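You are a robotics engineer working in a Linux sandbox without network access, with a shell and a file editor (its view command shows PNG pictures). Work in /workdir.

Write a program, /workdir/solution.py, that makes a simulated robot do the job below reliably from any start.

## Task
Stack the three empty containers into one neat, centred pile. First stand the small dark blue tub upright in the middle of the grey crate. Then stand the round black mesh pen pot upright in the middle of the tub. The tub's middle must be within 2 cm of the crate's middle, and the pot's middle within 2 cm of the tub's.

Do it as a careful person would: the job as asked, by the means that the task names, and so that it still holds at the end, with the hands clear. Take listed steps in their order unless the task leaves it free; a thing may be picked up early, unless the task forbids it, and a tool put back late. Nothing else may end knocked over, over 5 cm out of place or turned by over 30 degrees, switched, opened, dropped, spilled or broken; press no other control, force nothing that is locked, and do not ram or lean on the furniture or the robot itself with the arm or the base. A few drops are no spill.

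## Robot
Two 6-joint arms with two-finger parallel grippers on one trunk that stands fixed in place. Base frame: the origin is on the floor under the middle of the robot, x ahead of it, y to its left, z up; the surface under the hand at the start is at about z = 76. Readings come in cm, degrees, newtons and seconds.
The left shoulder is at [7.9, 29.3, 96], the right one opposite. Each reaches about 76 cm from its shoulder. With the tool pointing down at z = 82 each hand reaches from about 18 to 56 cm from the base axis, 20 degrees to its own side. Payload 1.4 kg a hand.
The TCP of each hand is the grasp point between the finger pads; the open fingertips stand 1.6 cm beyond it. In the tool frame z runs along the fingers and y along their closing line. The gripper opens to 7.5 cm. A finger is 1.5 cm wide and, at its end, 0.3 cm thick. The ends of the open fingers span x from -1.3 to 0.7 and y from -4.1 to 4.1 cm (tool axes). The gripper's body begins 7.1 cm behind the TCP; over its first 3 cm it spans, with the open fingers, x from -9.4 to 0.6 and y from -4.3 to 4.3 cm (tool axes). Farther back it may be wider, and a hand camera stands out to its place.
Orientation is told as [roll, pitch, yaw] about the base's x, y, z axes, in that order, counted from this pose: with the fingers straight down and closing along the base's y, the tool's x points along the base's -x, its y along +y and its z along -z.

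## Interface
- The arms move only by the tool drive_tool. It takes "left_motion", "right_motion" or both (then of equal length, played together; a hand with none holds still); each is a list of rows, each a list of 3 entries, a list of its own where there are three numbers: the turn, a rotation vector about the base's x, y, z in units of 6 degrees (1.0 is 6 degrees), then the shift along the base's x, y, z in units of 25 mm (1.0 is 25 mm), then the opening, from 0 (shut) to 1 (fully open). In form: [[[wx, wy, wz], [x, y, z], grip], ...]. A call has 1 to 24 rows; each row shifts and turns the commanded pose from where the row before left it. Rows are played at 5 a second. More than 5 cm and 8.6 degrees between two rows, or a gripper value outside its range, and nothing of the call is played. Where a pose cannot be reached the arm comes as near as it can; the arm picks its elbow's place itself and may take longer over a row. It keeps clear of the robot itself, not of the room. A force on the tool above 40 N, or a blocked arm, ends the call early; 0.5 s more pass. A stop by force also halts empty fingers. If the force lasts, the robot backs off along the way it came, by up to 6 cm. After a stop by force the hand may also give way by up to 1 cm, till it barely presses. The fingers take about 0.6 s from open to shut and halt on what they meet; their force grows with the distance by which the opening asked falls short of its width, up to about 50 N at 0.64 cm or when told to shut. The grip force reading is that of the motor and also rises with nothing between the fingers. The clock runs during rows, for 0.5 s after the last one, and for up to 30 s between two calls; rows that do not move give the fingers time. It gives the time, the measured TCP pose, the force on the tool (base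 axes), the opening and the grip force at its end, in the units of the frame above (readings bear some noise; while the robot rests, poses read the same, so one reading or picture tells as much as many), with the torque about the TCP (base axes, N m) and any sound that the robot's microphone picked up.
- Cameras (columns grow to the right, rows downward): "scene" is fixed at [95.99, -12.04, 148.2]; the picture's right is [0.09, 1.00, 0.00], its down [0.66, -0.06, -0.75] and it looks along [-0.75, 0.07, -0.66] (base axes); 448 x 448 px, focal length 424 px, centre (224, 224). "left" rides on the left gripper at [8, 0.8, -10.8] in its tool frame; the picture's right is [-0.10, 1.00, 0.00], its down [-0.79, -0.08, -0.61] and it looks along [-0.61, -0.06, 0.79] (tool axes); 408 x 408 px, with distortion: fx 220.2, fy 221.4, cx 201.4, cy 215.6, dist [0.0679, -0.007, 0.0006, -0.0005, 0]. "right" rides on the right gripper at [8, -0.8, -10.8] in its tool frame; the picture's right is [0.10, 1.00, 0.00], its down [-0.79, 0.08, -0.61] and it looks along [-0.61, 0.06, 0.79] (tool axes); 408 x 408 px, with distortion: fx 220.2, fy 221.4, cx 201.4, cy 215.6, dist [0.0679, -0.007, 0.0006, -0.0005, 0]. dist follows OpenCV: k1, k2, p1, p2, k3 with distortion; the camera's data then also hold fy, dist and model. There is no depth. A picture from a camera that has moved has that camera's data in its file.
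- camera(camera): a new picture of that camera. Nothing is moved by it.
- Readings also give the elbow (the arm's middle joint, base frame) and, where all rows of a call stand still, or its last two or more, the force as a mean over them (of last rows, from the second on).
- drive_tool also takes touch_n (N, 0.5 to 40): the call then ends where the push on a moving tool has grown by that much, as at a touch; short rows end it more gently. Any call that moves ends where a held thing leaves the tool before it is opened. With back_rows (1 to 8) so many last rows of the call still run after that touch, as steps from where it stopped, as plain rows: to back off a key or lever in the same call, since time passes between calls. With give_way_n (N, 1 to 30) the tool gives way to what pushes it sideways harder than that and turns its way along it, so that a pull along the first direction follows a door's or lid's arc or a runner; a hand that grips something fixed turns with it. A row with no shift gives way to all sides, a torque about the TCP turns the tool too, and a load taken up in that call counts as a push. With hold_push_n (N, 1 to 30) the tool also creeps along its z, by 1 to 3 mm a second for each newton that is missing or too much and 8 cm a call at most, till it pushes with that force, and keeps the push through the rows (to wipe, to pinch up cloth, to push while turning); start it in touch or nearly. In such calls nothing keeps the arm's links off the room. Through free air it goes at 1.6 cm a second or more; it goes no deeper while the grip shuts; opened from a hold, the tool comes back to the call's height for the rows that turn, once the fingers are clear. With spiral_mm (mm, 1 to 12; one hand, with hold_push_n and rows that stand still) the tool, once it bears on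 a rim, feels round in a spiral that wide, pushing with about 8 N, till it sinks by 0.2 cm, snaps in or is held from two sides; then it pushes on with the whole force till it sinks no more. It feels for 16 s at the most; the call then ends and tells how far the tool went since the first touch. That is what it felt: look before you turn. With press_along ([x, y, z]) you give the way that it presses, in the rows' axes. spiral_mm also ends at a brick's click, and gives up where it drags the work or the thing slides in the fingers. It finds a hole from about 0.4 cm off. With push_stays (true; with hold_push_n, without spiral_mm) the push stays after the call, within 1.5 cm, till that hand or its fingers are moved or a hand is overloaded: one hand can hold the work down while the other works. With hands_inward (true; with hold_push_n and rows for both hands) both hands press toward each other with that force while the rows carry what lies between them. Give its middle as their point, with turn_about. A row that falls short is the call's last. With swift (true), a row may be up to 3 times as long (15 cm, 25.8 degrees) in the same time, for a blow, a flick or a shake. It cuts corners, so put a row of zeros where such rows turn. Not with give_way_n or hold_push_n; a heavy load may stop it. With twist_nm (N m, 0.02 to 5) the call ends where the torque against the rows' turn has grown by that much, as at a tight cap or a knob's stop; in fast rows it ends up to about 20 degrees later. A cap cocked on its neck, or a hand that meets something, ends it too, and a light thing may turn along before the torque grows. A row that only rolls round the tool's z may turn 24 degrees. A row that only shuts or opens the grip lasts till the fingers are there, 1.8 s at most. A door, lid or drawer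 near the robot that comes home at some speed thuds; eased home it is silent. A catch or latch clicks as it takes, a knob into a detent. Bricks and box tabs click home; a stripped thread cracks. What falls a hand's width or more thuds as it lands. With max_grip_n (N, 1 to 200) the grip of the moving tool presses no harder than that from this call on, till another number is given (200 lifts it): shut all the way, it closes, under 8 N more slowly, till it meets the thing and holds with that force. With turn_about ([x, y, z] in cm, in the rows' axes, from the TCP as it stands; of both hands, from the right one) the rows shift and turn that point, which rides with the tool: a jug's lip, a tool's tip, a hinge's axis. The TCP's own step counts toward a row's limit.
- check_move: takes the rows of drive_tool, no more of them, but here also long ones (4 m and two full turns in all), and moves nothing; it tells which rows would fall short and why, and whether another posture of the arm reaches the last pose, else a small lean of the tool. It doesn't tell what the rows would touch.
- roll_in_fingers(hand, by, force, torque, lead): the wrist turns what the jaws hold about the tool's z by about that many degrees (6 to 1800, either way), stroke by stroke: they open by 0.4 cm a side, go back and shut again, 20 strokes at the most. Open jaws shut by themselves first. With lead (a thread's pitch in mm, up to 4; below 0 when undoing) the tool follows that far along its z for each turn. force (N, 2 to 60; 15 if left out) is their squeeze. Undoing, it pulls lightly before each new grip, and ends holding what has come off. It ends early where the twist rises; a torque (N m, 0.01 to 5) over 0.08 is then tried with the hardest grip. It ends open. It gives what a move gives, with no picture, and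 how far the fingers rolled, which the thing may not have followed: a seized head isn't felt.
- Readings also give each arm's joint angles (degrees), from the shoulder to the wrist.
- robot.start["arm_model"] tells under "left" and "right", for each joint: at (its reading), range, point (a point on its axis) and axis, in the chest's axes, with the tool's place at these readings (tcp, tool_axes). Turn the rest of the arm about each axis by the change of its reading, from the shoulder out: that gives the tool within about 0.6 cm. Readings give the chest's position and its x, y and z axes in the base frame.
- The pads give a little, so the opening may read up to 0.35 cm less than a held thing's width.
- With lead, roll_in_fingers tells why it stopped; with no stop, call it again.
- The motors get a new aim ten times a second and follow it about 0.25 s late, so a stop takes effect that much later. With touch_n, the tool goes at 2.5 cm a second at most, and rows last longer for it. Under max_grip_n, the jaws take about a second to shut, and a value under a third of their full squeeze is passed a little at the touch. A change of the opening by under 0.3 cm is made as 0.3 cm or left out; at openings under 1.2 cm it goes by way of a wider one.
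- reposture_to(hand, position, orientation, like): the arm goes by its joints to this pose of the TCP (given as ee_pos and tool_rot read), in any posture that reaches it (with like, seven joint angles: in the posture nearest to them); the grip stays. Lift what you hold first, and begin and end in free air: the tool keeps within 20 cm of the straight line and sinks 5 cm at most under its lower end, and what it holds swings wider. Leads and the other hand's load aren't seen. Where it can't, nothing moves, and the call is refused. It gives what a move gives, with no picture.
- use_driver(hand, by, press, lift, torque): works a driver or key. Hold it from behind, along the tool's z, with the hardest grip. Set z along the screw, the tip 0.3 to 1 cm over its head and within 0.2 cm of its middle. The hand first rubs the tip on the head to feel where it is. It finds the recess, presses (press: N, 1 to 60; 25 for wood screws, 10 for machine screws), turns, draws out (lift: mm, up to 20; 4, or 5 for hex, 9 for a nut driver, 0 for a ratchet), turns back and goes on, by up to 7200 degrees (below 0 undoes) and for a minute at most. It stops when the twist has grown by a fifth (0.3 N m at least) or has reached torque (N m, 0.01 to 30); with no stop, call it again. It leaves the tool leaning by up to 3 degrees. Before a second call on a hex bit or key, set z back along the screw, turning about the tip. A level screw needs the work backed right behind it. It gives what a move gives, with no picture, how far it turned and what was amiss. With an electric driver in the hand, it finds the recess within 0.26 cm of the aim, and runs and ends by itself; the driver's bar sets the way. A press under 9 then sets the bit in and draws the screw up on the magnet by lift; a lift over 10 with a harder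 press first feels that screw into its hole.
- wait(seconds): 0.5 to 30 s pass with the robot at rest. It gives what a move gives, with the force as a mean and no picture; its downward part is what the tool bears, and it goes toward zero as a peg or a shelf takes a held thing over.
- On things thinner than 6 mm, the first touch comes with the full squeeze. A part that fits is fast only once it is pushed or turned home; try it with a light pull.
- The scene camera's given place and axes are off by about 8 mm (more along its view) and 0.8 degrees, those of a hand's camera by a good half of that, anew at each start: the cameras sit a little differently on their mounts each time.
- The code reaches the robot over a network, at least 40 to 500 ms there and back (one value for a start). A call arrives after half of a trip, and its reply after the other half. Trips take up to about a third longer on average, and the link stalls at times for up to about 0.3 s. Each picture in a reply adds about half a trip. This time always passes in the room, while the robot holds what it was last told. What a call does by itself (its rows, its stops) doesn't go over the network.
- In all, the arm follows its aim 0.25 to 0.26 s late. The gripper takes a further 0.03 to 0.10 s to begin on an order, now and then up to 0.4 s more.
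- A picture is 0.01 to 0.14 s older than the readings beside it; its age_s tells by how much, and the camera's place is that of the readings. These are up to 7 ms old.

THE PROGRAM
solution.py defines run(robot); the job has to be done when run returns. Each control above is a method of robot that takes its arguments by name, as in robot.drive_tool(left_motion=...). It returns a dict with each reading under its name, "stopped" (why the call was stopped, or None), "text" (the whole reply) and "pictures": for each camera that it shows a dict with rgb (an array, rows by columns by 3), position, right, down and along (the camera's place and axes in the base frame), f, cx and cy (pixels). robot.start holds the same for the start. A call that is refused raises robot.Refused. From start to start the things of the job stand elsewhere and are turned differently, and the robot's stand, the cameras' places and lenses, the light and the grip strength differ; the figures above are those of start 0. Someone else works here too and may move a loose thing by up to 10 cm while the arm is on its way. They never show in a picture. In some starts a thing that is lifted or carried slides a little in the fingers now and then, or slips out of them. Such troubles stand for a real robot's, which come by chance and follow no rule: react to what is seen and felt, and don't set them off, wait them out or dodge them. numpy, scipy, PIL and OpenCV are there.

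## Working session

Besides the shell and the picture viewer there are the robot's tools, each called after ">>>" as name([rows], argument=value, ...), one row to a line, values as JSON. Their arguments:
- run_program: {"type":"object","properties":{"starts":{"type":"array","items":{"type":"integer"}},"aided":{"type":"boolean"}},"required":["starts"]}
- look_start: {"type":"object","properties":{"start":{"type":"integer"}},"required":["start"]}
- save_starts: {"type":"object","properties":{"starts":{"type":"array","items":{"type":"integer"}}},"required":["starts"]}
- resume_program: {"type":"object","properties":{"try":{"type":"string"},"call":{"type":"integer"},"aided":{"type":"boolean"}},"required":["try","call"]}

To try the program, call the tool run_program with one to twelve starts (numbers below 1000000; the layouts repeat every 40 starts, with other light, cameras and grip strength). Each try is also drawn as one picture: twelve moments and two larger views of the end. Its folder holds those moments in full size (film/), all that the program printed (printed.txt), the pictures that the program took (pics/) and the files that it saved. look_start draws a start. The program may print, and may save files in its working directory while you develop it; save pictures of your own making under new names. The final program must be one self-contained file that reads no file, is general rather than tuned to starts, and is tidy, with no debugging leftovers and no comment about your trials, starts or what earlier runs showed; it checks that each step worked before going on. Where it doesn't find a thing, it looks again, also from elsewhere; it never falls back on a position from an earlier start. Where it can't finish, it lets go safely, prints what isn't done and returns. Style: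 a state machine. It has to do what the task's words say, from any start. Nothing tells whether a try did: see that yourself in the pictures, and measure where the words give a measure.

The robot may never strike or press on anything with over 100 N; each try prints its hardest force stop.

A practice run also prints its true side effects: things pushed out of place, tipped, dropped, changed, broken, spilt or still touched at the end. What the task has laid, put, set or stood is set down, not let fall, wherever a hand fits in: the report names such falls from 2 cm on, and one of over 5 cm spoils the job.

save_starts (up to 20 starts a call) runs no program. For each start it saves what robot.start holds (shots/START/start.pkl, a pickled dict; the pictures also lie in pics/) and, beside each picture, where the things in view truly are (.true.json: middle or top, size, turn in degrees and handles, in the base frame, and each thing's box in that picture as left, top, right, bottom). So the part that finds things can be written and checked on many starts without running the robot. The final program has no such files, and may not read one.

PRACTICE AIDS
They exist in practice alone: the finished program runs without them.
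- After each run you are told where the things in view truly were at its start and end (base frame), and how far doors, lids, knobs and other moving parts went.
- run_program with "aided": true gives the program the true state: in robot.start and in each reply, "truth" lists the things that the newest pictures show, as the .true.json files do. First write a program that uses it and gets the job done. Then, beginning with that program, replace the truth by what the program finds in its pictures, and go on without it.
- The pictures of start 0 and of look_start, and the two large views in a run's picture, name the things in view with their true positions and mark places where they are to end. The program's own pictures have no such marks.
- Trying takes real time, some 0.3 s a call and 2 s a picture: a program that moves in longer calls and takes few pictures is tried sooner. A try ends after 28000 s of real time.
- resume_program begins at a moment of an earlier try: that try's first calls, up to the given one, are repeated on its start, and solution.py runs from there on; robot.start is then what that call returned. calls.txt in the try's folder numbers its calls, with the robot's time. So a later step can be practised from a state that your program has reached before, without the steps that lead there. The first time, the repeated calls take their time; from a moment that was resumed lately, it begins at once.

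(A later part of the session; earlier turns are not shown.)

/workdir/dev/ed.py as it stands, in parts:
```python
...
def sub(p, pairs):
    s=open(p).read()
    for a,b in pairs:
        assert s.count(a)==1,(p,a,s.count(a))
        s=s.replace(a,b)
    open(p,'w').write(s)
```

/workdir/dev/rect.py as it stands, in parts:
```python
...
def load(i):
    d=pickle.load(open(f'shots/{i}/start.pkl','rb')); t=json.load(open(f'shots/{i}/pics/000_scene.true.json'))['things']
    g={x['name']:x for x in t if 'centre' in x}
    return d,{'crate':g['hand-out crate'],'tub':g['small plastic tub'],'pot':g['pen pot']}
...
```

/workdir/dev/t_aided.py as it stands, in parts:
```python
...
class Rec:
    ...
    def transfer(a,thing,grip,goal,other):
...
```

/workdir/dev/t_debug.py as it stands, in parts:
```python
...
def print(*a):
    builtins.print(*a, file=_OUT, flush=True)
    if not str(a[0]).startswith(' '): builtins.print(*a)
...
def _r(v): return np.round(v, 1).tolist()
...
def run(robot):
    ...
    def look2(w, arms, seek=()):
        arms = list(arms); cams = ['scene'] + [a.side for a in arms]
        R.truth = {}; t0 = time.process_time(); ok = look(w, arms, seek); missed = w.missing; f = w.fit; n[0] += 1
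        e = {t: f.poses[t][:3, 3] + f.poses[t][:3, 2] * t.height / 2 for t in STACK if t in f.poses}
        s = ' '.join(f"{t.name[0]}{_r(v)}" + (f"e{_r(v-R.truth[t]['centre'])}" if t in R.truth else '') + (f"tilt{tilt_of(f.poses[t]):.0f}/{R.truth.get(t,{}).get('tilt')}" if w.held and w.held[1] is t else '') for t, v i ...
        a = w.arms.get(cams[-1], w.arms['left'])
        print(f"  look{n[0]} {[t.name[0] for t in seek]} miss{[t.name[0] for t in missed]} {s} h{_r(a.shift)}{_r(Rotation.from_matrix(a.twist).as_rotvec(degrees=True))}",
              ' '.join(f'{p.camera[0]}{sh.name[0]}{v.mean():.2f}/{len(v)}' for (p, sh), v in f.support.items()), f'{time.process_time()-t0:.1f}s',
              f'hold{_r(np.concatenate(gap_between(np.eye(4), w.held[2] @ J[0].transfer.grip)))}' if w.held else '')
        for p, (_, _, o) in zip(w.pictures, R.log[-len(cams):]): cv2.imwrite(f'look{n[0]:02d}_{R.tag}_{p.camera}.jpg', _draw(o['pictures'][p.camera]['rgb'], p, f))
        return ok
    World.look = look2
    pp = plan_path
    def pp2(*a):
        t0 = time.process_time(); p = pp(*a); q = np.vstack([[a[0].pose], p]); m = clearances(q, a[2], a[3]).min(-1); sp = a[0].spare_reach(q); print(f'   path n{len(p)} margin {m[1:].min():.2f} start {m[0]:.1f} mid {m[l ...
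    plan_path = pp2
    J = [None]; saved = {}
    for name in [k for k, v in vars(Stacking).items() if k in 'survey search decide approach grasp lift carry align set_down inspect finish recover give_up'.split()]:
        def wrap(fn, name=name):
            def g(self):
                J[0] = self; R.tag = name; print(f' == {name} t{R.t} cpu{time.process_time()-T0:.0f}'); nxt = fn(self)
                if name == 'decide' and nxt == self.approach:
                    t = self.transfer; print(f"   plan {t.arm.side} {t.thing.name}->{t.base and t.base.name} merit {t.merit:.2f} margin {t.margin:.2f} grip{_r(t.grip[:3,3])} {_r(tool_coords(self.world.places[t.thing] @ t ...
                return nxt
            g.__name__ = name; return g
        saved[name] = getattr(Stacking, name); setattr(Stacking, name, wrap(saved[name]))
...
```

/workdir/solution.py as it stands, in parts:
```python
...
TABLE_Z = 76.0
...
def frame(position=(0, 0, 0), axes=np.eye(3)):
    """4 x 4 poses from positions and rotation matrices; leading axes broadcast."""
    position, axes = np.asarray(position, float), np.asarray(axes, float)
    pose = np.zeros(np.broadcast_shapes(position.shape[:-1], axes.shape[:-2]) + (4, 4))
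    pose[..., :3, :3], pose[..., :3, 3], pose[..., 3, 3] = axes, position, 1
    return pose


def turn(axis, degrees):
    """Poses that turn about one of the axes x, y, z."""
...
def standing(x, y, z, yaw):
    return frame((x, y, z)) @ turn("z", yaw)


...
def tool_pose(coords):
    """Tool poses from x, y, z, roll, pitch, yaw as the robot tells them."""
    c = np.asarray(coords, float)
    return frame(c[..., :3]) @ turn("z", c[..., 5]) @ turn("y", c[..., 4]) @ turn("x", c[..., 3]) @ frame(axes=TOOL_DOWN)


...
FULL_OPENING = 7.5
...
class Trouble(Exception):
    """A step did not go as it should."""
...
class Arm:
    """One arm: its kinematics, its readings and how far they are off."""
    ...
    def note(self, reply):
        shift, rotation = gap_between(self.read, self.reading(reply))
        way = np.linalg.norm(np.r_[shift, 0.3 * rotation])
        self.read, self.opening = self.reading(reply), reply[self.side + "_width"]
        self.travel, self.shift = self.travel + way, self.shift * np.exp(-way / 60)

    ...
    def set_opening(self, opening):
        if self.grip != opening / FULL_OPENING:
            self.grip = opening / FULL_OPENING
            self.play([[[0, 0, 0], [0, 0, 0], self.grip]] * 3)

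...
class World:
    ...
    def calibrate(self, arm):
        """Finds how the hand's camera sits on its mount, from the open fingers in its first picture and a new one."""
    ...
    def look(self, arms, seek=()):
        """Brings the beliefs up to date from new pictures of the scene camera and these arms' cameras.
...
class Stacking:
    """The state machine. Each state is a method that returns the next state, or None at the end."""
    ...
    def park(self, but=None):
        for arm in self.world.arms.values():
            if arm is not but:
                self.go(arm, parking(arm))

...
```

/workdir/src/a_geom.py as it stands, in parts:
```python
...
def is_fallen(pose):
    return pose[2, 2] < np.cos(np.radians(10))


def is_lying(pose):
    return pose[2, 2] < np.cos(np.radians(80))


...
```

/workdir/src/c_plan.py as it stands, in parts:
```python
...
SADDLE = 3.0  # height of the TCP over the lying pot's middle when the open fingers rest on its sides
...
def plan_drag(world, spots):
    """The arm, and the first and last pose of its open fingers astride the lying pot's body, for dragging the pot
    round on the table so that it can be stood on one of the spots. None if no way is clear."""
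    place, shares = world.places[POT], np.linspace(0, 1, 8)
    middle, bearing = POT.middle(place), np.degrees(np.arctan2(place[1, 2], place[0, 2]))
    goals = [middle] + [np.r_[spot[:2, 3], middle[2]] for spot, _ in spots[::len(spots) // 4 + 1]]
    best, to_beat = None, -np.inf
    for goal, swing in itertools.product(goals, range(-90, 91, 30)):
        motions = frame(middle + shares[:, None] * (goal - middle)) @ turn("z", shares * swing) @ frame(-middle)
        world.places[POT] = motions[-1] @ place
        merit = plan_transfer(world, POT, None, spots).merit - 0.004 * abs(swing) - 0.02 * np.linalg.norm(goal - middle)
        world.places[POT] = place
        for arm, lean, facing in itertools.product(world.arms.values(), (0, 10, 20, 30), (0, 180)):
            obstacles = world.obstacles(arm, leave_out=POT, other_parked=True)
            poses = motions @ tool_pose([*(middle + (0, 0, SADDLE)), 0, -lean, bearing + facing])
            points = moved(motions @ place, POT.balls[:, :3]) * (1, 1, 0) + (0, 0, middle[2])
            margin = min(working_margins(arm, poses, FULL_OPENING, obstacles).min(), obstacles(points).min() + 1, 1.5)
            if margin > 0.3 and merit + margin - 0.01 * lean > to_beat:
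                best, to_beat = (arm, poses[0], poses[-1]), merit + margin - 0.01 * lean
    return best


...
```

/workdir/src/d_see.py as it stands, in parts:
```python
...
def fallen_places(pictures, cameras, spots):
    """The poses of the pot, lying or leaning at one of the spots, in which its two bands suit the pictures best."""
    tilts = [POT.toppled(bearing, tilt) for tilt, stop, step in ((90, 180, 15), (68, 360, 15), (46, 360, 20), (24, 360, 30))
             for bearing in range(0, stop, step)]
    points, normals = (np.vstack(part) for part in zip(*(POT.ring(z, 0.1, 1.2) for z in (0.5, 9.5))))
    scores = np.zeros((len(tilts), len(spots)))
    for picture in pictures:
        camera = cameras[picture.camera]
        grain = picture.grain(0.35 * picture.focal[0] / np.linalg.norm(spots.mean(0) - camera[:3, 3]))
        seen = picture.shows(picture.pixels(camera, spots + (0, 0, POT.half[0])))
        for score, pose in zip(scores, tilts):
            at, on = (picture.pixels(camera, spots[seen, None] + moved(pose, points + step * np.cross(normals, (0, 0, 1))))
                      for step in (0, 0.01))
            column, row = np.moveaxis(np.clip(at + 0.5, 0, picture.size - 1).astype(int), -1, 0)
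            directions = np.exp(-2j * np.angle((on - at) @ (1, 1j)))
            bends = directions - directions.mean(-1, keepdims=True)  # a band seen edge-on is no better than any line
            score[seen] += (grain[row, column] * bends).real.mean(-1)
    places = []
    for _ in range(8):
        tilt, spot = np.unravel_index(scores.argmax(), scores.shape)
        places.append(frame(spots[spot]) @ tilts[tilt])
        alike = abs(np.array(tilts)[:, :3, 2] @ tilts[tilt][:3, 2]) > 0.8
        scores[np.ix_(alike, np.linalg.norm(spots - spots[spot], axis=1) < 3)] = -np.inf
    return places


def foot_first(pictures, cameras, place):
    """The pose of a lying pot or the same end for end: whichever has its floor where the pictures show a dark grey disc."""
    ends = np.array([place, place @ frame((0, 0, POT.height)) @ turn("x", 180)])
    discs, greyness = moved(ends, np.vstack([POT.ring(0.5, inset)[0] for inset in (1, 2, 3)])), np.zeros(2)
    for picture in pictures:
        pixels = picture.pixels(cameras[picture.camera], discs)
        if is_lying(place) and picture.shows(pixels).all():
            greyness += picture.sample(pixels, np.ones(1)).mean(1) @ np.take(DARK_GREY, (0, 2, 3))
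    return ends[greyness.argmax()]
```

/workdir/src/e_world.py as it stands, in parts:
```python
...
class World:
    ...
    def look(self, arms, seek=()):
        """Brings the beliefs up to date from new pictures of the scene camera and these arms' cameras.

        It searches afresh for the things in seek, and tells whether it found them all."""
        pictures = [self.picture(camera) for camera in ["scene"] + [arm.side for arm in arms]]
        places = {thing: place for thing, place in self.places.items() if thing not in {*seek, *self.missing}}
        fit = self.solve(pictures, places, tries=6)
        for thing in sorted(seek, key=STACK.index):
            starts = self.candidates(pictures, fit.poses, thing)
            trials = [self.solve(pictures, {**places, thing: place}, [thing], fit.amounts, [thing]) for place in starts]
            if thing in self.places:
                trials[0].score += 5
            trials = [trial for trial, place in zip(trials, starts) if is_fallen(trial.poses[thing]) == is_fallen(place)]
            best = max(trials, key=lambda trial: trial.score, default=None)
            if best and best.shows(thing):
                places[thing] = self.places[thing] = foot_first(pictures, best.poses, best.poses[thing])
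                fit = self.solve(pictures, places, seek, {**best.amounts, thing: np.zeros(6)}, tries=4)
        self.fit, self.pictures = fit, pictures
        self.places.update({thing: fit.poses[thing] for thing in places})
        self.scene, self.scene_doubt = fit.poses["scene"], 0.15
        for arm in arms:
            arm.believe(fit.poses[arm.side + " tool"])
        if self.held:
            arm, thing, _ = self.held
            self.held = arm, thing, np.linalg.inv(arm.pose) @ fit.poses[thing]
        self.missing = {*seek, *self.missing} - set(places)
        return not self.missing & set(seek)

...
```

```bash
cd /workdir && PYTHONPATH=dev python - <<'EOF'
from ed import sub
sub('src/c_plan.py',[
("""        for arm, lean, facing in itertools.product(world.arms.values(), (0, 10, 20, 30), (0, 180)):
            obstacles = world.obstacles(arm, leave_out=POT, other_parked=True)
            poses = motions @ tool_pose([*(middle + (0, 0, SADDLE)), 0, -lean, bearing + facing])
""","""        for arm, (saddle, cost) in itertools.product(world.arms.values(), saddles):
            obstacles, poses = world.obstacles(arm, leave_out=POT, other_parked=True), motions @ saddle
"""),
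("""            if margin > 0.3 and merit + margin - 0.01 * lean > to_beat:
                best, to_beat = (arm, poses[0], poses[-1]), merit + margin - 0.01 * lean
""","""            if margin > 0.3 and merit + margin - cost > to_beat:
                best, to_beat = (arm, poses[0], poses[-1]), merit + margin - cost
"""),
("""    best, to_beat = None, -np.inf
    for goal, swing""","""    saddles = [(standing(*middle, bearing + facing) @ turn("x", roll) @ tool_pose([0, 0, SADDLE, 0, -lean, 0]),
                0.01 * lean + 0.04 * abs(roll)) for facing in (0, 180) for roll in (-15, 0, 15) for lean in (0, 15, 30)]
    best, to_beat = None, -np.inf
    for goal, swing"""),
])
sub('dev/t_debug.py',[("'survey search decide approach","'survey search decide drag approach")])
EOF
cat > dev/t_resume.py <<'EOF'


# ---- development harness: takes over in the middle of an earlier try
import pickle
START, HOME = 1042, None
def run(robot):
    robot.start = pickle.load(open(f'/workdir/shots/{START}/start.pkl', 'rb'))
    job = Stacking(robot); w = job.world; r = robot.wait(seconds=0.5)
    for a in w.arms.values(): a.note(r); a.command = a.read; a.grip = a.opening / 7.5
    job.park()
    for a in w.arms.values(): a.set_opening(FULL_OPENING); w.calibrate(a)
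    w.look(w.arms.values(), [CRATE, TUB])
    x, y = w.places[CRATE][:2, 3]
    job.homes[POT] = w.places[POT] = standing(x - 9, y - 30, TABLE_Z, 0)
    w.look(w.arms.values(), [POT])
    job.survey = job.decide
    job.run()
EOF
python - <<'EOF'
import json,glob
for f in glob.glob('/workdir/shots/1042/**/*scene*.true.json',recursive=True):
    for t in json.load(open(f)): print({k:t[k] for k in t if k in('name','centre','size')})
EOF
cat src/*.py dev/t_resume.py dev/t_debug.py > solution.py
```

```text
{}
{}
```

>>> resume_program(try="025_start1042", call=160, aided=true)

```text
start 1042: the program ran to its end; ended at 867 s after 165 calls; force stops 0; side effects: none; picture: runs/030_start1042/film.png
truly, at the start (base frame, cm): small plastic tub middle [49.0, 29.0, 80.5], turned 0.0 degrees; crate top [52.0, -2.0, 77.2], turned -90.0 degrees; pen pot middle [43.0, -32.0, 80.9], turned -90.0 degrees; small plastic tub top [49.0, 29.0, 76.3], turned 0.0 degrees; hand-out crate middle [52.0, -2.0, 84.5], turned -90.0 degrees; wet wipe pack middle [38.4, 78.8, 78.5], turned -40.0 degrees; travel wipe sachet middle [40.3, 83.8, 81.5], turned -78.0 degrees; packing card middle [55.0, -41.0, 76.0], turned -86.0 degrees
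truly, at the end (base frame, cm): small plastic tub middle [52.4, -2.3, 81.7], turned -89.0 degrees; pen pot middle [52.6, -2.3, 82.4], turned -114.0 degrees; packing card middle [55.2, -42.2, 76.0], turned -90.0 degrees
truly, parts that move: kitchen scale tare button slides from 0 (shut) to 2 (open) mm: -0 at the start, -0 to -0 on the way, -0 at the end
carry: the right arm stopped in row 10 (right hand): the held thing left the tool; the commanded pose is now the measured one
align: the hand does not come to rest over the place
Done: the tub is 0.2 cm off the crate's middle, the pot 0.4 cm off the tub's.
```

```bash
cd /workdir && cp solution_v6_11of12.py solution.py && cut -c1-230 runs/030_start1042/dbg.txt | head -150
```

```text
    #2 l n3 [27.8, 32.1, 106.5] [0.7, -16.0, -2.5] F[-0.6, 0.6, -0.4] w7.51 t386.1 
    #4 r n3 [27.6, -31.9, 107.0] [2.5, -21.1, 0.6] F[2.1, 0.0, 2.4] w7.51 t388.4 
  look1 ['c', 't'] miss['p'] c[52.4, -2.2, 84.5] t[52.5, -2.4, 81.8]e[0.1, -0.1, 0.0] h[-0.4, -0.3, 0.1][1.9, 3.0, 0.1] sc0.73/325 st0.49/107 lc0.72/112 lt0.80/106 rc0.71/164 rt0.81/92 22.5s 
  look2 ['p'] miss[] c[52.4, -2.1, 84.5] t[52.5, -2.4, 81.8]e[0.1, -0.1, 0.0] p[58.4, -37.0, 79.9]e[0.1, -0.3, -0.1] h[-0.4, -0.3, 0.1][1.8, 3.2, -0.0] sc0.72/325 st0.48/110 sp0.87/198 lc0.74/112 lt0.79/106 rc0.70/163 rt0.80/92 rp
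 == decide t388.4 cpu41
 == drag t388.4 cpu55
   path n20 margin 4.13 start 13.9 mid 9.0 spare 2.9 0.1 top 107 to [58.4, -37.0, 88.9, 0.0, -15.0, -19.6] 0.1s
    #12 r n20 [58.4, -36.6, 88.8] [2.5, -18.0, -19.6] F[-14.9, 1.5, -3.4] w7.51 t449.2 
  look3 ['p'] miss[] c[52.3, -2.2, 84.5]e[0.3, -0.2, 0.0] t[52.9, -2.4, 81.8]e[0.5, -0.1, 0.0] p[58.3, -37.0, 79.9]e[0.0, -0.3, -0.1] h[-0.3, 0.4, -0.7][3.1, 0.7, -1.8] sc0.73/325 st0.86/89 sp0.87/179 rc0.69/14 rp0.71/198 8.7s 
    #15 r n3 [58.8, -37.6, 87.0] [3.1, -17.4, -21.2] F[1.0, -0.8, 1.2] w7.51 t460.4 
    #16 r n1 [58.7, -37.5, 86.6] [3.5, -16.8, -21.6] F[10.2, 0.3, 1.7] w7.51 t461.4 
    #17 r n5 [58.7, -37.5, 84.7] [3.9, -15.5, -21.9] F[0.6, 0.2, 1.6] w7.51 t463.1 
    #18 r n8 [58.6, -37.5, 83.2] [3.8, -15.2, -21.8] F[9.2, -1.3, 4.9] w7.51 t465.5 
    #19 r n16 [49.9, -38.7, 83.2] [12.2, -16.7, -83.6] F[8.0, -1.3, 6.1] w7.51 t469.5 
    #20 r n5 [46.4, -38.7, 82.9] [4.7, -16.1, -82.5] F[-2.6, 1.2, 9.3] w7.51 t471.5 
    #21 r n4 [42.2, -38.0, 89.8] [-5.5, -12.8, -79.5] F[5.5, -0.6, -0.8] w7.51 t473.1 
  look4 ['p'] miss[] c[52.3, -2.2, 84.5]e[0.3, -0.2, 0.0] t[53.0, -2.4, 81.8]e[0.6, -0.1, 0.0] p[42.8, -37.7, 79.8]e[-0.1, -0.3, -0.2] h[-0.2, 0.3, -0.6][3.1, -2.1, -1.3] sc0.73/325 st0.89/87 sp0.67/195 rp0.70/198 11.0s 
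 == decide t473.1 cpu75
   plan right pot->None merit 1.88 margin 3.00 grip[-2.5, 2.7, 8.7] [46.2, -40.8, 82.3, 55.4, 21.8, -49.4] [42.6, -28.6, 84.7, -0.0, -55.0, 20.0]
 == approach t473.1 cpu75
    #24 r n3 [42.2, -38.0, 89.9] [-5.5, -12.8, -79.6] F[-1.3, 0.9, -1.5] w3.59 t487.1 
   path n17 margin 2.00 start 3.6 mid 3.3 spare 7.7 5.0 top 89 to [42.6, -45.9, 86.2, 55.4, 21.8, -49.4] 0.1s
    #25 r n17 [42.9, -46.5, 87.6] [58.6, 23.2, -49.3] F[-1.0, 0.0, 0.8] w3.59 t491.4 
  look5 ['p'] miss[] c[52.3, -2.2, 84.5]e[0.3, -0.2, 0.0] t[53.1, -2.4, 81.8]e[0.7, -0.1, 0.0] p[42.2, -38.0, 79.4]e[-0.7, -0.6, -0.6] h[0.0, 1.1, -1.0][4.1, 0.8, 1.3] sc0.73/325 st0.90/86 sp0.61/198 rc0.67/34 rp0.67/188 9.8s 
    #28 r n2 [42.6, -45.8, 85.3] [58.8, 19.8, -50.2] F[0.0, -2.8, -1.9] w3.59 t503.2 
    #29 r n1 [42.9, -45.7, 86.1] [59.0, 18.3, -49.8] F[0.6, -1.6, -1.8] w3.59 t504.2 
  look6 ['p'] miss[] c[52.4, -2.2, 84.5]e[0.4, -0.2, 0.0] t[53.2, -2.4, 81.8]e[0.8, -0.1, 0.0] p[42.5, -38.1, 79.3]e[-0.4, -0.7, -0.7] h[-0.2, 0.9, -0.7][4.7, -0.0, 1.2] sc0.73/325 st0.90/86 sp0.66/191 rc0.53/32 rp0.43/176 8.4s 
 == decide t504.2 cpu93
 == drag t504.2 cpu104
    #32 r n3 [43.0, -45.7, 86.2] [58.9, 18.1, -49.9] F[0.9, -2.0, -2.1] w7.51 t525.6 
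   path n14 margin 2.54 start -0.6 mid 3.3 spare 4.9 6.6 top 89 to [42.5, -38.1, 88.3, 0.0, 0.0, -77.2] 0.1s
    #33 r n15 [42.6, -39.4, 89.9] [5.7, -0.7, -76.3] F[-9.2, 1.5, -1.1] w7.51 t529.5 
  look7 ['p'] miss[] c[52.4, -2.2, 84.5]e[0.4, -0.2, 0.0] t[53.2, -2.4, 81.8]e[0.8, -0.1, 0.0] p[42.7, -37.8, 79.6]e[-0.2, -0.4, -0.4] h[-0.1, 0.4, -0.8][4.8, -1.1, -0.3] sc0.74/325 st0.90/86 sp0.67/196 rp0.68/198 9.2s 
 == decide t529.5 cpu113
   plan right pot->None merit 1.88 margin 3.00 grip[-2.5, 2.7, 8.7] [46.0, -40.9, 82.1, 55.1, 21.3, -49.9] [42.6, -28.6, 84.7, -0.0, -55.0, 20.0]
 == approach t529.5 cpu114
    #36 r n3 [42.7, -39.4, 89.9] [5.6, -0.9, -76.2] F[-1.4, -0.4, -0.5] w3.59 t541.5 
   path n14 margin 2.00 start 4.0 mid 3.3 spare 10.1 4.6 top 89 to [42.4, -45.9, 86.0, 55.1, 21.3, -49.9] 0.1s
    #37 r n14 [42.6, -46.6, 87.7] [59.6, 21.9, -49.9] F[-1.3, 1.2, 0.9] w3.59 t545.2 
  look8 ['p'] miss[] c[52.4, -2.2, 84.5]e[0.4, -0.2, 0.0] t[53.2, -2.4, 81.8]e[0.8, -0.1, 0.0] p[42.4, -38.0, 79.4]e[-0.5, -0.6, -0.6] h[0.2, 1.1, -1.1][4.1, 0.8, 1.4] sc0.74/325 st0.90/86 sp0.62/198 rc0.65/34 rp0.65/189 8.8s 
    #40 r n2 [42.7, -46.0, 85.5] [60.0, 19.3, -50.1] F[1.9, -7.0, -2.7] w3.59 t556.1 
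    #41 r n1 [43.0, -45.8, 86.3] [58.7, 17.9, -50.1] F[1.4, -3.7, -1.7] w3.59 t557.2 
  look9 ['p'] miss[] c[52.4, -2.2, 84.5]e[0.4, -0.2, 0.0] t[53.2, -2.4, 81.8]e[0.8, -0.1, 0.0] p[42.6, -38.0, 79.5]e[-0.3, -0.6, -0.5] h[0.2, 0.9, -1.0][4.3, 0.2, 1.0] sc0.74/325 st0.90/86 sp0.65/192 rc0.55/32 rp0.45/168 8.5s 
 == decide t557.2 cpu131
 == drag t557.2 cpu141
    #44 r n3 [42.9, -45.7, 86.3] [58.6, 18.0, -50.1] F[2.0, -2.6, -2.2] w7.51 t578.1 
   path n33 margin 2.51 start -0.4 mid 3.4 spare 5.0 2.2 top 89 to [42.6, -38.0, 88.5, 0.0, 0.0, 103.6] 0.5s
    #45 r n24 [40.8, -40.5, 90.4] [15.5, -2.1, 44.3] F[5.1, -2.4, -0.2] w7.51 t584.2 
    #46 r n10 [42.5, -39.3, 89.8] [5.5, -1.4, 104.0] F[1.0, -1.1, -1.3] w7.51 t587.0 
  look10 ['p'] miss[] c[52.5, -2.2, 84.5]e[0.5, -0.2, 0.0] t[53.3, -2.3, 81.8]e[0.9, -0.0, 0.0] p[42.9, -37.7, 79.6]e[-0.0, -0.3, -0.4] h[-0.5, -0.2, -0.6][-0.1, 2.5, 0.6] sc0.74/325 st0.90/86 sp0.65/195 rc0.35/21 rp0.68/183 11.3s
 == decide t587.0 cpu153
   plan right pot->None merit 1.99 margin 3.00 grip[-2.9, 2.1, 8.4] [45.7, -40.6, 82.7, 64.8, 17.2, -42.6] [41.9, -28.8, 84.4, 0.0, -50.0, 30.0]
 == approach t587.0 cpu154
    #49 r n3 [42.5, -39.4, 89.8] [5.4, -1.4, 104.2] F[1.4, -0.6, -1.4] w3.59 t601.2 
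   path n21 margin 2.06 start 3.7 mid 3.3 spare 2.0 2.5 top 89 to [41.9, -46.1, 85.6, 64.8, 17.2, -42.6] 0.2s
    #50 r n24 [39.0, -43.4, 89.2] [31.3, -1.3, -0.3] F[0.8, -0.1, 0.5] w3.59 t607.0 
    #51 r n11 [42.4, -46.2, 86.4] [63.8, 16.0, -45.2] F[4.0, -7.2, -2.5] w3.59 t610.1 
  look11 ['p'] miss[] c[52.5, -2.2, 84.5]e[0.5, -0.2, 0.0] t[53.3, -2.4, 81.8]e[0.9, -0.1, 0.0] p[42.6, -37.9, 79.5]e[-0.3, -0.5, -0.5] h[0.2, 0.9, -1.2][1.7, 2.3, 1.2] sc0.74/325 st0.90/86 sp0.63/198 rc0.37/34 rp0.66/182 8.7s 
 == grasp t610.1 cpu163
    #54 r n6 [45.1, -41.9, 83.6] [66.7, 16.1, -44.4] F[4.0, -7.3, -3.4] w3.59 t622.9 
  look12 ['p'] miss[] c[52.5, -2.2, 84.5]e[0.5, -0.2, 0.0] t[53.3, -2.4, 81.8]e[0.9, -0.1, 0.0] p[42.7, -37.9, 79.4]e[-0.2, -0.5, -0.6] h[0.2, 0.7, -1.2][2.2, 1.2, 1.6] sc0.74/329 st0.90/86 sp0.69/116 rc0.24/34 rp0.53/157 9.2s 
    #57 r n1 [45.4, -41.6, 84.5] [67.9, 15.2, -42.2] F[-2.4, 3.0, 1.8] w3.59 t633.9 
    #58 r n1 [45.3, -41.6, 83.6] [67.8, 16.6, -41.8] F[-3.9, 6.5, 2.7] w3.59 t635.0 
    #59 r n3 [45.4, -41.6, 83.6] [67.9, 16.2, -41.9] F[-1.2, 1.4, 1.4] w0.73 t636.6 
 == lift t636.6 cpu172
    #60 r n4 [45.2, -41.4, 85.9] [67.9, 17.2, -41.8] F[1.2, -0.6, -2.9] w0.73 t638.2 
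  look13 [] miss[] c[52.5, -2.2, 84.5]e[0.5, -0.2, 0.0] t[53.3, -2.4, 81.8]e[0.9, -0.1, 0.0] p[42.6, -37.6, 81.7]e[-0.3, -0.4, -0.5]tilt90/90 h[0.1, 0.8, -1.2][2.1, 1.2, 1.6] sc0.74/329 st0.90/86 sp0.73/125 rc0.35/35 rp0.51/135 2.
 == carry t638.2 cpu175
   path n42 margin 1.50 start 3.3 mid 3.4 spare 2.1 2.7 top 91 to [41.7, -29.1, 87.5, 3.1, -52.0, 27.4] 1.0s
    #63 r n24 [43.2, -35.3, 92.4] [32.6, -22.0, -2.4] F[3.2, -1.7, -1.6] w0.65 t648.4 
    #64 r n18 [41.3, -30.4, 89.3] [4.6, -53.1, 28.4] F[-0.9, -2.1, 2.0] w0.65 t652.8 
  look14 [] miss[] c[52.5, -2.2, 84.5]e[0.5, -0.2, 0.0] t[53.3, -2.4, 81.8]e[0.9, -0.1, 0.0] p[43.7, -33.3, 84.3]e[0.5, -0.2, -0.1]tilt3/3 h[0.6, -0.0, -1.2][0.6, 3.7, 1.1] sc0.74/329 st0.90/86 sp0.90/156 rc0.47/45 rp0.70/138 2.9s
 == align t652.8 cpu178
    #67 r n3 [41.0, -28.9, 87.0] [2.1, -52.1, 30.0] F[-1.1, -1.6, 3.1] w0.62 t657.9 
  look15 [] miss[] c[52.6, -2.2, 84.5]e[0.6, -0.2, 0.0] t[53.4, -2.4, 81.8]e[1.0, -0.1, 0.0] p[43.3, -31.9, 82.0]e[0.5, -0.2, -0.2]tilt1/1 h[0.5, -0.1, -1.3][0.4, 3.7, 1.0] sc0.74/329 st0.90/86 sp0.83/145 rc0.47/47 rp0.70/136 3.7s
 == set_down t657.9 cpu182
    #70 r n3 [41.0, -28.8, 85.8] [2.2, -52.0, 30.0] F[0.3, -1.4, 0.9] w0.62 t663.9 
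    #71 r n3 [41.2, -28.8, 85.8] [1.6, -52.2, 30.4] F[-0.8, -0.9, 0.7] w2.24 t665.7 
    #72 r n6 [41.2, -28.8, 91.4] [1.7, -52.1, 30.4] F[-2.7, 0.5, -2.6] w2.24 t667.7 
 == inspect t667.7 cpu182
  look16 ['p'] miss[] c[52.5, -2.2, 84.5]e[0.5, -0.2, 0.0] t[53.3, -2.4, 81.8]e[0.9, -0.1, 0.0] p[43.5, -31.9, 80.9]e[0.6, -0.2, 0.0] h[0.8, 0.1, -1.1][0.8, 4.3, 0.6] sc0.74/328 st0.90/86 sp0.83/196 rc0.41/44 rp0.68/153 1.6s 
 == decide t667.7 cpu184
   plan right pot->tub merit 2.77 margin 3.00 grip[3.0, -2.0, 7.2] [45.2, -35.1, 83.2, -0.0, -25.0, 31.0] [55.0, -5.6, 84.7, -0.0, -25.0, 30.6]
 == approach t667.7 cpu184
    #75 r n3 [41.2, -28.9, 91.5] [1.7, -52.1, 30.2] F[0.1, -0.5, -2.1] w3.62 t671.9 
   path n6 margin 3.25 start 3.4 mid 3.3 spare 6.5 8.6 top 91 to [45.2, -35.1, 91.1, -0.0, -25.0, 31.0] 0.0s
    #76 r n6 [44.2, -35.2, 93.0] [1.5, -30.5, 31.4] F[-5.4, 2.2, -1.7] w3.62 t673.9 
  look17 ['p'] miss[] c[52.5, -2.2, 84.5]e[0.5, -0.2, 0.0] t[53.4, -2.4, 81.8]e[1.0, -0.1, 0.0] p[43.6, -31.8, 80.9]e[0.7, -0.1, 0.0] h[0.7, 0.5, -0.7][-0.3, 3.4, 0.1] sc0.74/329 st0.90/86 sp0.83/198 rc0.41/108 rt0.07/25 rp0.62/18
    #79 r n4 [44.9, -35.9, 90.4] [-0.8, -28.7, 31.3] F[-2.3, -0.1, 1.1] w3.62 t678.3 
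    #80 r n1 [44.6, -35.4, 89.9] [-0.3, -28.4, 31.3] F[-0.6, -1.0, 1.6] w3.62 t679.4 
  look18 ['p'] miss[] c[52.6, -2.2, 84.5]e[0.6, -0.2, 0.0] t[53.4, -2.3, 81.8]e[1.0, -0.0, 0.0] p[43.7, -31.7, 80.9]e[0.8, -0.0, 0.0] h[0.7, 0.3, -0.7][-0.4, 3.2, 0.1] sc0.74/329 st0.90/86 sp0.82/167 rc0.35/75 rp0.68/189 2.0s 
 == grasp t679.4 cpu188
    #83 r n6 [44.7, -35.2, 83.9] [-0.6, -28.2, 31.0] F[-0.1, -1.9, 1.8] w3.62 t685.4 
  look19 ['p'] miss[] c[52.6, -2.2, 84.5]e[0.6, -0.2, 0.0] t[53.4, -2.3, 81.8]e[1.0, -0.0, 0.0] p[43.6, -31.7, 80.9]e[0.7, -0.0, 0.0] h[0.7, 0.3, -0.6][-0.4, 3.6, -0.1] sc0.74/329 st0.90/86 sp0.85/118 rc0.19/32 rp0.71/159 2.2s 
    #86 r n3 [44.7, -35.2, 83.9] [-0.6, -28.2, 31.1] F[-0.8, -0.4, 1.8] w0.62 t690.1 
 == lift t690.1 cpu190
    #87 r n4 [44.0, -35.1, 86.1] [0.9, -26.7, 30.3] F[-1.2, 0.4, -3.5] w0.62 t691.7 
  look20 [] miss[] c[52.6, -2.1, 84.5]e[0.6, -0.1, 0.0] t[53.4, -2.3, 81.8]e[1.0, -0.0, 0.0] p[42.8, -31.5, 83.2]e[0.7, -0.1, -0.1]tilt5/6 h[0.6, 0.2, -0.7][0.4, 4.4, -0.1] sc0.74/328 st0.90/86 sp0.88/128 rc0.49/17 rp0.62/138 3.5s
 == carry t691.7 cpu194
   path n37 margin 1.44 start 0.5 mid 3.1 spare 16.2 2.4 top 107 to [55.1, -5.6, 87.8, -4.5, -23.9, 32.4] 1.1s
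    #90 r n24 [46.2, -34.0, 101.8] [0.0, -28.0, 35.3] F[-0.1, 0.4, 0.3] w0.0 t700.6 stopped in row 10 (right hand): the held thing left the tool; the commanded pose is now the measured one
carry: the right arm stopped in row 10 (right hand): the held thing left the tool; the commanded pose is now the measured one
 == recover t700.6 cpu195
    #91 r n3 [46.2, -33.9, 101.8] [0.0, -28.0, 35.4] F[0.1, -0.4, 0.3] w2.19 t702.2 
   path n7 margin 7.34 start 6.7 mid 8.0 spare 6.6 5.2 top 106 to [37.4, -30.2, 106.0, -0.0, -18.0, -0.4] 0.0s
    #92 r n7 [37.3, -30.3, 106.3] [0.9, -22.3, -0.6] F[6.2, -0.6, 4.0] w2.19 t704.4 
    #93 r n3 [37.2, -30.3, 106.3] [0.6, -22.1, -0.3] F[2.0, 0.0, -0.2] w7.51 t706.2 
  look21 ['c', 't', 'p'] miss[] c[52.5, -2.1, 84.5]e[0.5, -0.1, 0.0] t[53.1, -2.2, 81.8]e[0.7, 0.1, 0.0] p[52.5, -36.7, 80.9]e[0.6, -0.2, 0.0] h[0.9, -0.5, 0.2][1.7, 4.0, -0.3] sc0.73/329 st0.83/89 sp0.86/198 rc0.57/152 rt0.75/138
 == decide t706.2 cpu217
   plan right pot->tub merit 2.74 margin 2.85 grip[1.6, -3.2, 7.2] [54.1, -39.9, 83.2, 0.0, -25.0, 30.0] [54.8, -5.5, 84.7, -0.0, -25.0, 30.6]
 == approach t706.2 cpu217
    #96 r n3 [37.2, -30.3, 106.3] [0.7, -22.2, -0.3] F[2.7, -0.5, 2.5] w3.59 t730.8 
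   path n11 margin 3.87 start 13.8 mid 7.9 spare 5.3 5.9 top 106 to [54.1, -39.9, 91.1, 0.0, -25.0, 30.0] 0.0s
    #97 r n11 [53.2, -39.1, 91.2] [1.3, -28.9, 29.8] F[2.4, 0.8, 0.7] w3.59 t733.7 
  look22 ['p'] miss[] c[52.5, -2.1, 84.5]e[0.5, -0.1, 0.0] t[53.2, -2.3, 81.8]e[0.8, 0.0, 0.0] p[52.5, -36.7, 80.9]e[0.6, -0.2, 0.0] h[0.5, 0.5, -0.9][-0.1, 3.8, 1.8] sc0.74/329 st0.90/87 sp0.86/191 rc0.35/47 rp0.59/193 1.8s 
    #100 r n2 [53.6, -40.3, 90.2] [-0.2, -28.8, 31.9] F[-7.7, 2.5, -1.2] w3.59 t737.7 
  look23 ['p'] miss[] c[52.5, -2.1, 84.5]e[0.5, -0.1, 0.0] t[53.3, -2.3, 81.8]e[0.9, -0.0, 0.0] p[52.5, -36.6, 80.9]e[0.6, -0.1, 0.0] h[0.5, 0.6, -0.9][-0.3, 3.4, 2.1] sc0.74/329 st0.90/86 sp0.85/171 rc0.29/25 rp0.63/191 2.7s 
 == grasp t737.7 cpu222
    #103 r n7 [54.0, -40.6, 84.5] [-1.7, -29.0, 32.6] F[0.2, -0.4, 2.1] w3.59 t744.4 
  look24 ['p'] miss[] c[52.5, -2.1, 84.5]e[0.5, -0.1, 0.0] t[53.3, -2.3, 81.8]e[0.9, -0.0, 0.0] p[52.5, -36.7, 80.9]e[0.6, -0.2, 0.0] h[0.4, 0.5, -0.7][0.3, 3.8, 1.7] sc0.74/329 st0.90/86 sp0.87/128 rc0.26/12 rp0.69/161 2.6s 
    #106 r n1 [53.7, -40.5, 84.0] [-1.3, -28.8, 32.4] F[1.3, -0.4, 2.0] w3.59 t749.0 
    #107 r n3 [53.7, -40.5, 83.9] [-1.5, -28.8, 32.5] F[-0.1, 0.3, 0.8] w0.65 t750.9 
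 == lift t750.9 cpu225
    #108 r n4 [53.1, -40.4, 85.4] [0.9, -27.0, 31.3] F[-1.8, 0.6, -4.4] w0.65 t752.5 
  look25 [] miss[] c[52.5, -2.1, 84.5]e[0.5, -0.1, 0.0] t[53.3, -2.3, 81.8]e[0.9, -0.0, 0.0] p[51.6, -36.5, 82.8]e[0.6, -0.1, -0.0]tilt5/6 h[0.5, 0.5, -0.8][0.3, 4.7, 1.4] sc0.74/329 st0.90/86 sp0.82/131 rc0.53/15 rp0.55/136 3.4s 
 == carry t752.5 cpu228
   path n39 margin 1.44 start 0.1 mid 3.1 spare 7.2 2.4 top 107 to [55.1, -5.6, 87.6, -4.0, -24.7, 32.2] 0.9s
    #111 r n24 [52.4, -20.7, 106.4] [-1.6, -34.8, 29.5] F[2.5, -0.3, 1.8] w0.59 t763.3 
    #112 r n13 [53.9, -8.5, 98.3] [-1.6, -31.9, 32.1] F[-8.1, -4.1, -4.9] w0.54 t766.6 
  look26 ['t'] miss[] c[52.5, -2.1, 84.5]e[0.5, -0.1, 0.0] t[53.2, -2.3, 81.8]e[0.8, 0.0, 0.0] p[53.9, -5.1, 95.2]e[1.0, -0.0, 0.1]tilt10/11 h[1.0, -0.3, -0.7][1.9, 3.9, 0.5] sc0.73/309 st0.69/89 sp0.66/124 rc0.57/74 rt0.61/92 rp0
   path n7 margin 1.44 start 1.6 mid 2.6 spare 2.3 1.4 top 99 to [54.6, -5.7, 88.0, -5.2, -18.1, 32.0] 0.1s
    #115 r n11 [53.4, -5.5, 88.8] [-3.3, -21.8, 32.8] F[-11.5, -7.3, -3.1] w0.54 t776.8 
  look27 [] miss[] c[52.5, -2.0, 84.5]e[0.5, -0.0, 0.0] t[53.2, -2.3, 81.8]e[0.8, -0.0, 0.0] p[52.9, -2.7, 85.6]e[0.8, -0.2, 0.1]tilt2/1 h[0.8, -0.6, -0.6][2.3, 2.8, -0.0] sc0.73/299 st0.78/67 sp0.43/72 rc0.76/40 rt0.74/101 rp0.61
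 == align t776.8 cpu238
    #118 r n2 [53.2, -5.1, 86.8] [-2.9, -19.9, 22.4] F[-8.8, -4.3, -3.3] w0.54 t781.7 
  look28 [] miss[] c[52.5, -2.0, 84.5]e[0.5, -0.0, 0.0] t[53.2, -2.3, 81.8]e[0.8, 0.0, 0.0] p[53.2, -2.1, 83.7]e[0.7, -0.1, 0.1]tilt1/1 h[0.8, -0.5, -0.4][3.0, 2.3, -0.3] sc0.72/305 st0.80/65 sp0.41/77 rc0.76/18 rt0.78/94 rp0.59/1
    #121 r n1 [52.9, -5.2, 86.3] [-2.3, -19.3, 16.9] F[1.8, -0.3, -0.6] w0.54 t786.8 
    #122 r n1 [52.7, -5.4, 86.1] [-2.4, -18.8, 16.7] F[3.3, 2.5, -1.0] w0.54 t787.8 
    #123 r n1 [52.8, -5.3, 86.6] [-2.2, -19.4, 16.7] F[-1.8, -1.6, -2.2] w0.54 t788.9 
  look29 [] miss[] c[52.5, -2.0, 84.5]e[0.5, -0.0, 0.0] t[53.2, -2.3, 81.8]e[0.8, 0.0, 0.0] p[53.0, -2.3, 83.5]e[0.7, -0.2, 0.2]tilt0/1 h[0.7, -0.5, -0.5][3.2, 2.1, -0.7] sc0.72/306 st0.81/65 sp0.42/79 rc0.64/17 rt0.77/105 rp0.58/
    #126 r n3 [54.1, -5.0, 87.7] [-2.3, -22.0, 31.4] F[10.9, 5.9, 1.3] w0.54 t793.7 
    #127 r n1 [53.8, -5.2, 86.7] [-2.2, -20.9, 31.8] F[-9.9, -4.1, -2.7] w0.54 t794.9 
    #128 r n1 [54.1, -5.0, 87.5] [-2.3, -22.0, 31.8] F[-6.3, -2.3, -2.9] w0.54 t795.9 
  look30 [] miss[] c[52.6, -2.1, 84.5]e[0.6, -0.1, 0.0] t[53.2, -2.3, 81.8]e[0.8, -0.0, 0.0] p[53.5, -2.0, 84.3]e[0.9, -0.2, 0.0]tilt2/1 h[0.6, -0.3, -0.6][2.7, 2.7, -0.3] sc0.73/301 st0.78/66 sp0.49/73 rc0.81/24 rt0.73/88 rp0.58/
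align: the hand does not come to rest over the place
 == recover t795.9 cpu248
 == lift t795.9 cpu248
    #131 r n4 [54.2, -5.1, 91.1] [-2.3, -22.3, 31.7] F[-9.4, -5.7, -3.7] w0.54 t802.0 
  look31 ['c', 't'] miss[] c[52.6, -2.0, 84.5]e[0.6, -0.0, 0.0] t[53.3, -2.3, 81.8]e[0.9, 0.0, 0.0] p[53.5, -2.2, 88.0]e[0.8, -0.3, 0.1]tilt3/1 h[0.6, -0.4, -0.6][2.3, 2.9, -0.2] sc0.72/299 st0.78/73 sp0.55/89 rc0.69/36 rt0.79/78 
 == carry t802.0 cpu257
```

View /workdir/runs/030_start1042/film.png

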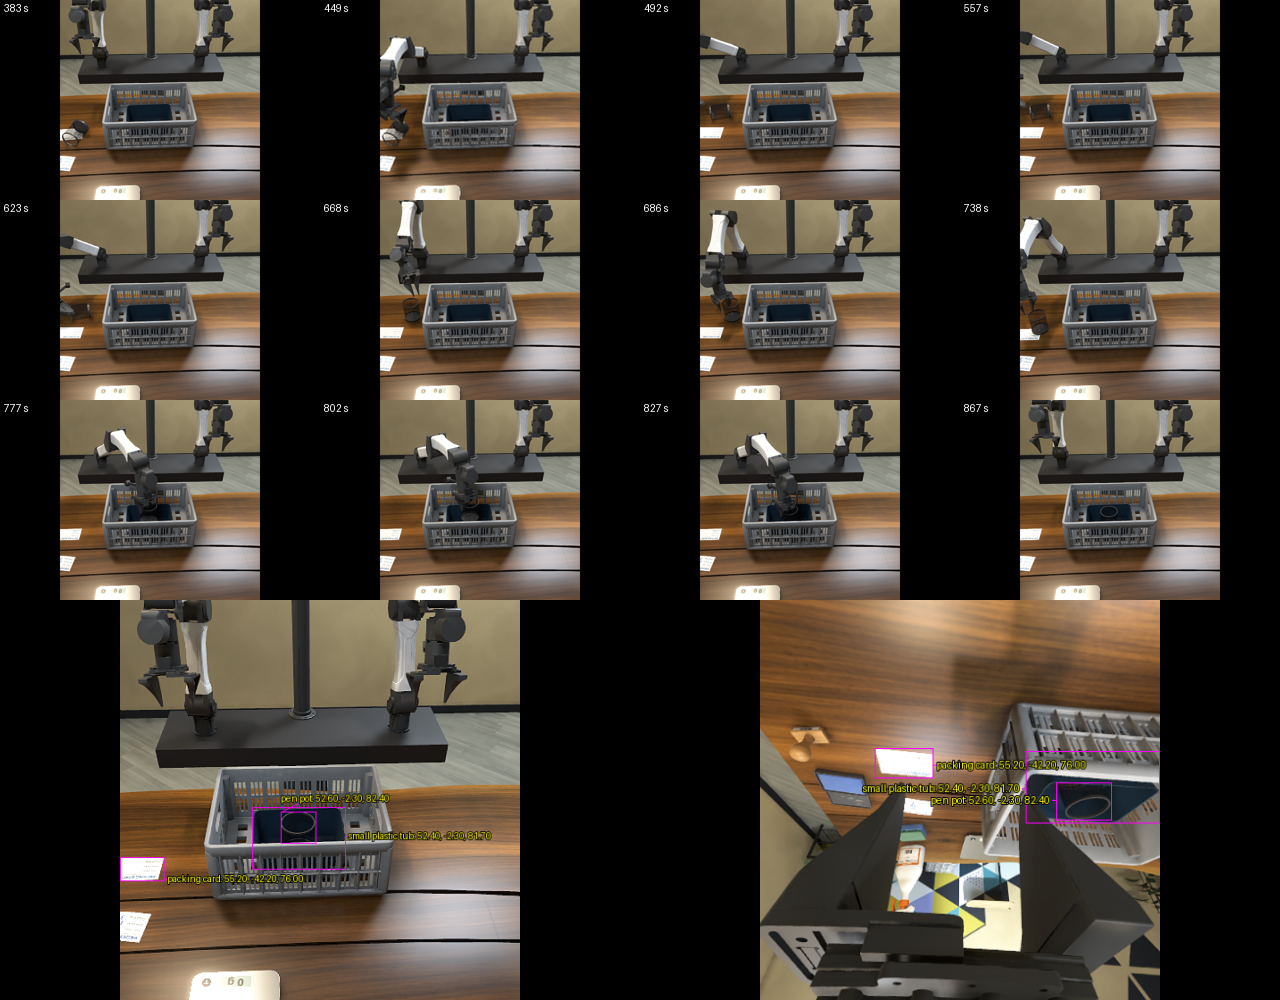

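```bash
cd /workdir && export OMP_NUM_THREADS=1 OPENBLAS_NUM_THREADS=1 && PYTHONPATH=dev python - <<'EOF'
from ed import sub
s=open('src/d_see.py').read(); i=s.index('\n\ndef foot_first'); open('src/d_see.py','w').write(s[:i])
sub('src/d_see.py',[
("""    for _ in range(8):
        tilt, spot""","""    for _ in range(6):
        tilt, spot"""),
("""< 3)] = -np.inf
    return places
""","""< 3)] = -np.inf
    return places + [place @ frame((0, 0, POT.height)) @ turn("x", 180) for place in places if is_lying(place)]
"""),
])
sub('src/e_world.py',[("foot_first(pictures, best.poses, best.poses[thing])","best.poses[thing]")])
EOF
tail -5 src/d_see.py
cat > dev/t_drop2.py <<'EOF'


# ---- development harness: tips the pot and lets it fall once, at a random point of its way
WAY = (8, 42)
_run2 = run
def run(robot):
    rng = np.random.default_rng(int(abs(robot.start['left_ee_pos'][0] * 100 + robot.start['right_ee_pos'][1] * 10000)))
    left = [rng.uniform(*WAY)]; job = []
    init, play = Stacking.__init__, Arm.play
    def init2(s, r): init(s, r); job.append(s)
    def play2(arm, rows, **k):
        w = job[0].world
        if w.held and w.held[1] is POT and job[0].transfer.base and left[0] > 0:
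            for i, row in enumerate(rows):
                left[0] -= 2.5 * np.linalg.norm(row[1])
                if left[0] <= 0:
                    if i: play(arm, rows[:i])
                    a = rng.uniform(0, 2 * np.pi); tip = 1.2 * np.array([np.cos(a), np.sin(a), 0])
                    if arm.read[2, 3] < 99 and tip[0] > 0: tip[0] *= -1
                    play(arm, [[tip.tolist(), [0, 0, 0], 0.0]] * 4 + [[[0, 0, 0], [0, 0, 0], .25]] * 4)
                    print('DROP', _r(arm.read[:3, 3]), _r(tip))
                    play(arm, [[(-tip).tolist(), [0, 0, 0], .25]] * 4); arm.opening = 0; arm.command = arm.read
                    raise Trouble('the held thing left the tool (harness)')
        return play(arm, rows, **k)
    Stacking.__init__, Arm.play = init2, play2
    try: _run2(robot)
    finally: Stacking.__init__, Arm.play = init, play
EOF
PYTHONPATH=dev python - <<'EOF'
from ed import sub
sub('dev/t_debug.py',[("""if w.held and w.held[1] is t else '') for t, v""","""if (w.held and w.held[1] is t) or is_fallen(f.poses[t]) else '') for t, v"""),
("""        a = w.arms.get(""","""        if POT in R.truth and R.truth[POT].get('tilt', 0) > 8 and POT not in e: s += f" TRUE{R.truth[POT]['centre']}tilt{R.truth[POT]['tilt']}yaw{R.truth[POT]['yaw']}"
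        a = w.arms.get(""")])
EOF
(timeout 560 python dev/e19.py /tmp/f2.png 017_start203 017_start201 017_start205 > /tmp/o1 2>&1 & timeout 560 python dev/e19.py /tmp/f3.png 019_start224 > /tmp/o2 2>&1; wait; cat /tmp/o1 /tmp/o2); cat src/*.py dev/t_debug.py dev/t_drop2.py > solution.py
```

```text
        tilt, spot = np.unravel_index(scores.argmax(), scores.shape)
        places.append(frame(spots[spot]) @ tilts[tilt])
        alike = abs(np.array(tilts)[:, :3, 2] @ tilts[tilt][:3, 2]) > 0.8
        scores[np.ix_(alike, np.linalg.norm(spots - spots[spot], axis=1) < 3)] = -np.inf
    return places + [place @ frame((0, 0, POT.height)) @ turn("x", 180) for place in places if is_lying(place)]
017_start203 recover True err [ 0.13 -0.20  0.11] tilt 90/90 bearing -2/yaw -92.0 s0.73/150 r0.65/154 15s
017_start201 recover True err [ 0.23  0.07 -0.04] tilt 23/24 bearing -89/yaw -105.0 s0.62/198 r0.52/198 18s
017_start205 recover True err [ 0.49 -0.00 -0.06] tilt 16/16 bearing -98/yaw -83.0 s0.57/198 r0.52/198 23s
019_start224 recover True err [ 0.27 -0.20 -0.07] tilt 88/90 bearing -176/yaw 95.0 s0.76/198 r0.74/31 15s
019_start224 search True err [ 0.35 -0.17  0.03] tilt 88/90 bearing -176/yaw 95.0 s0.77/198 15s
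019_start224 search True err [ 0.36 -0.16  0.07] tilt 88/90 bearing -176/yaw 95.0 s0.77/198 11s
019_start224 search True err [ 0.31 -0.19  0.03] tilt 88/90 bearing -176/yaw 95.0 s0.76/198 13s
```

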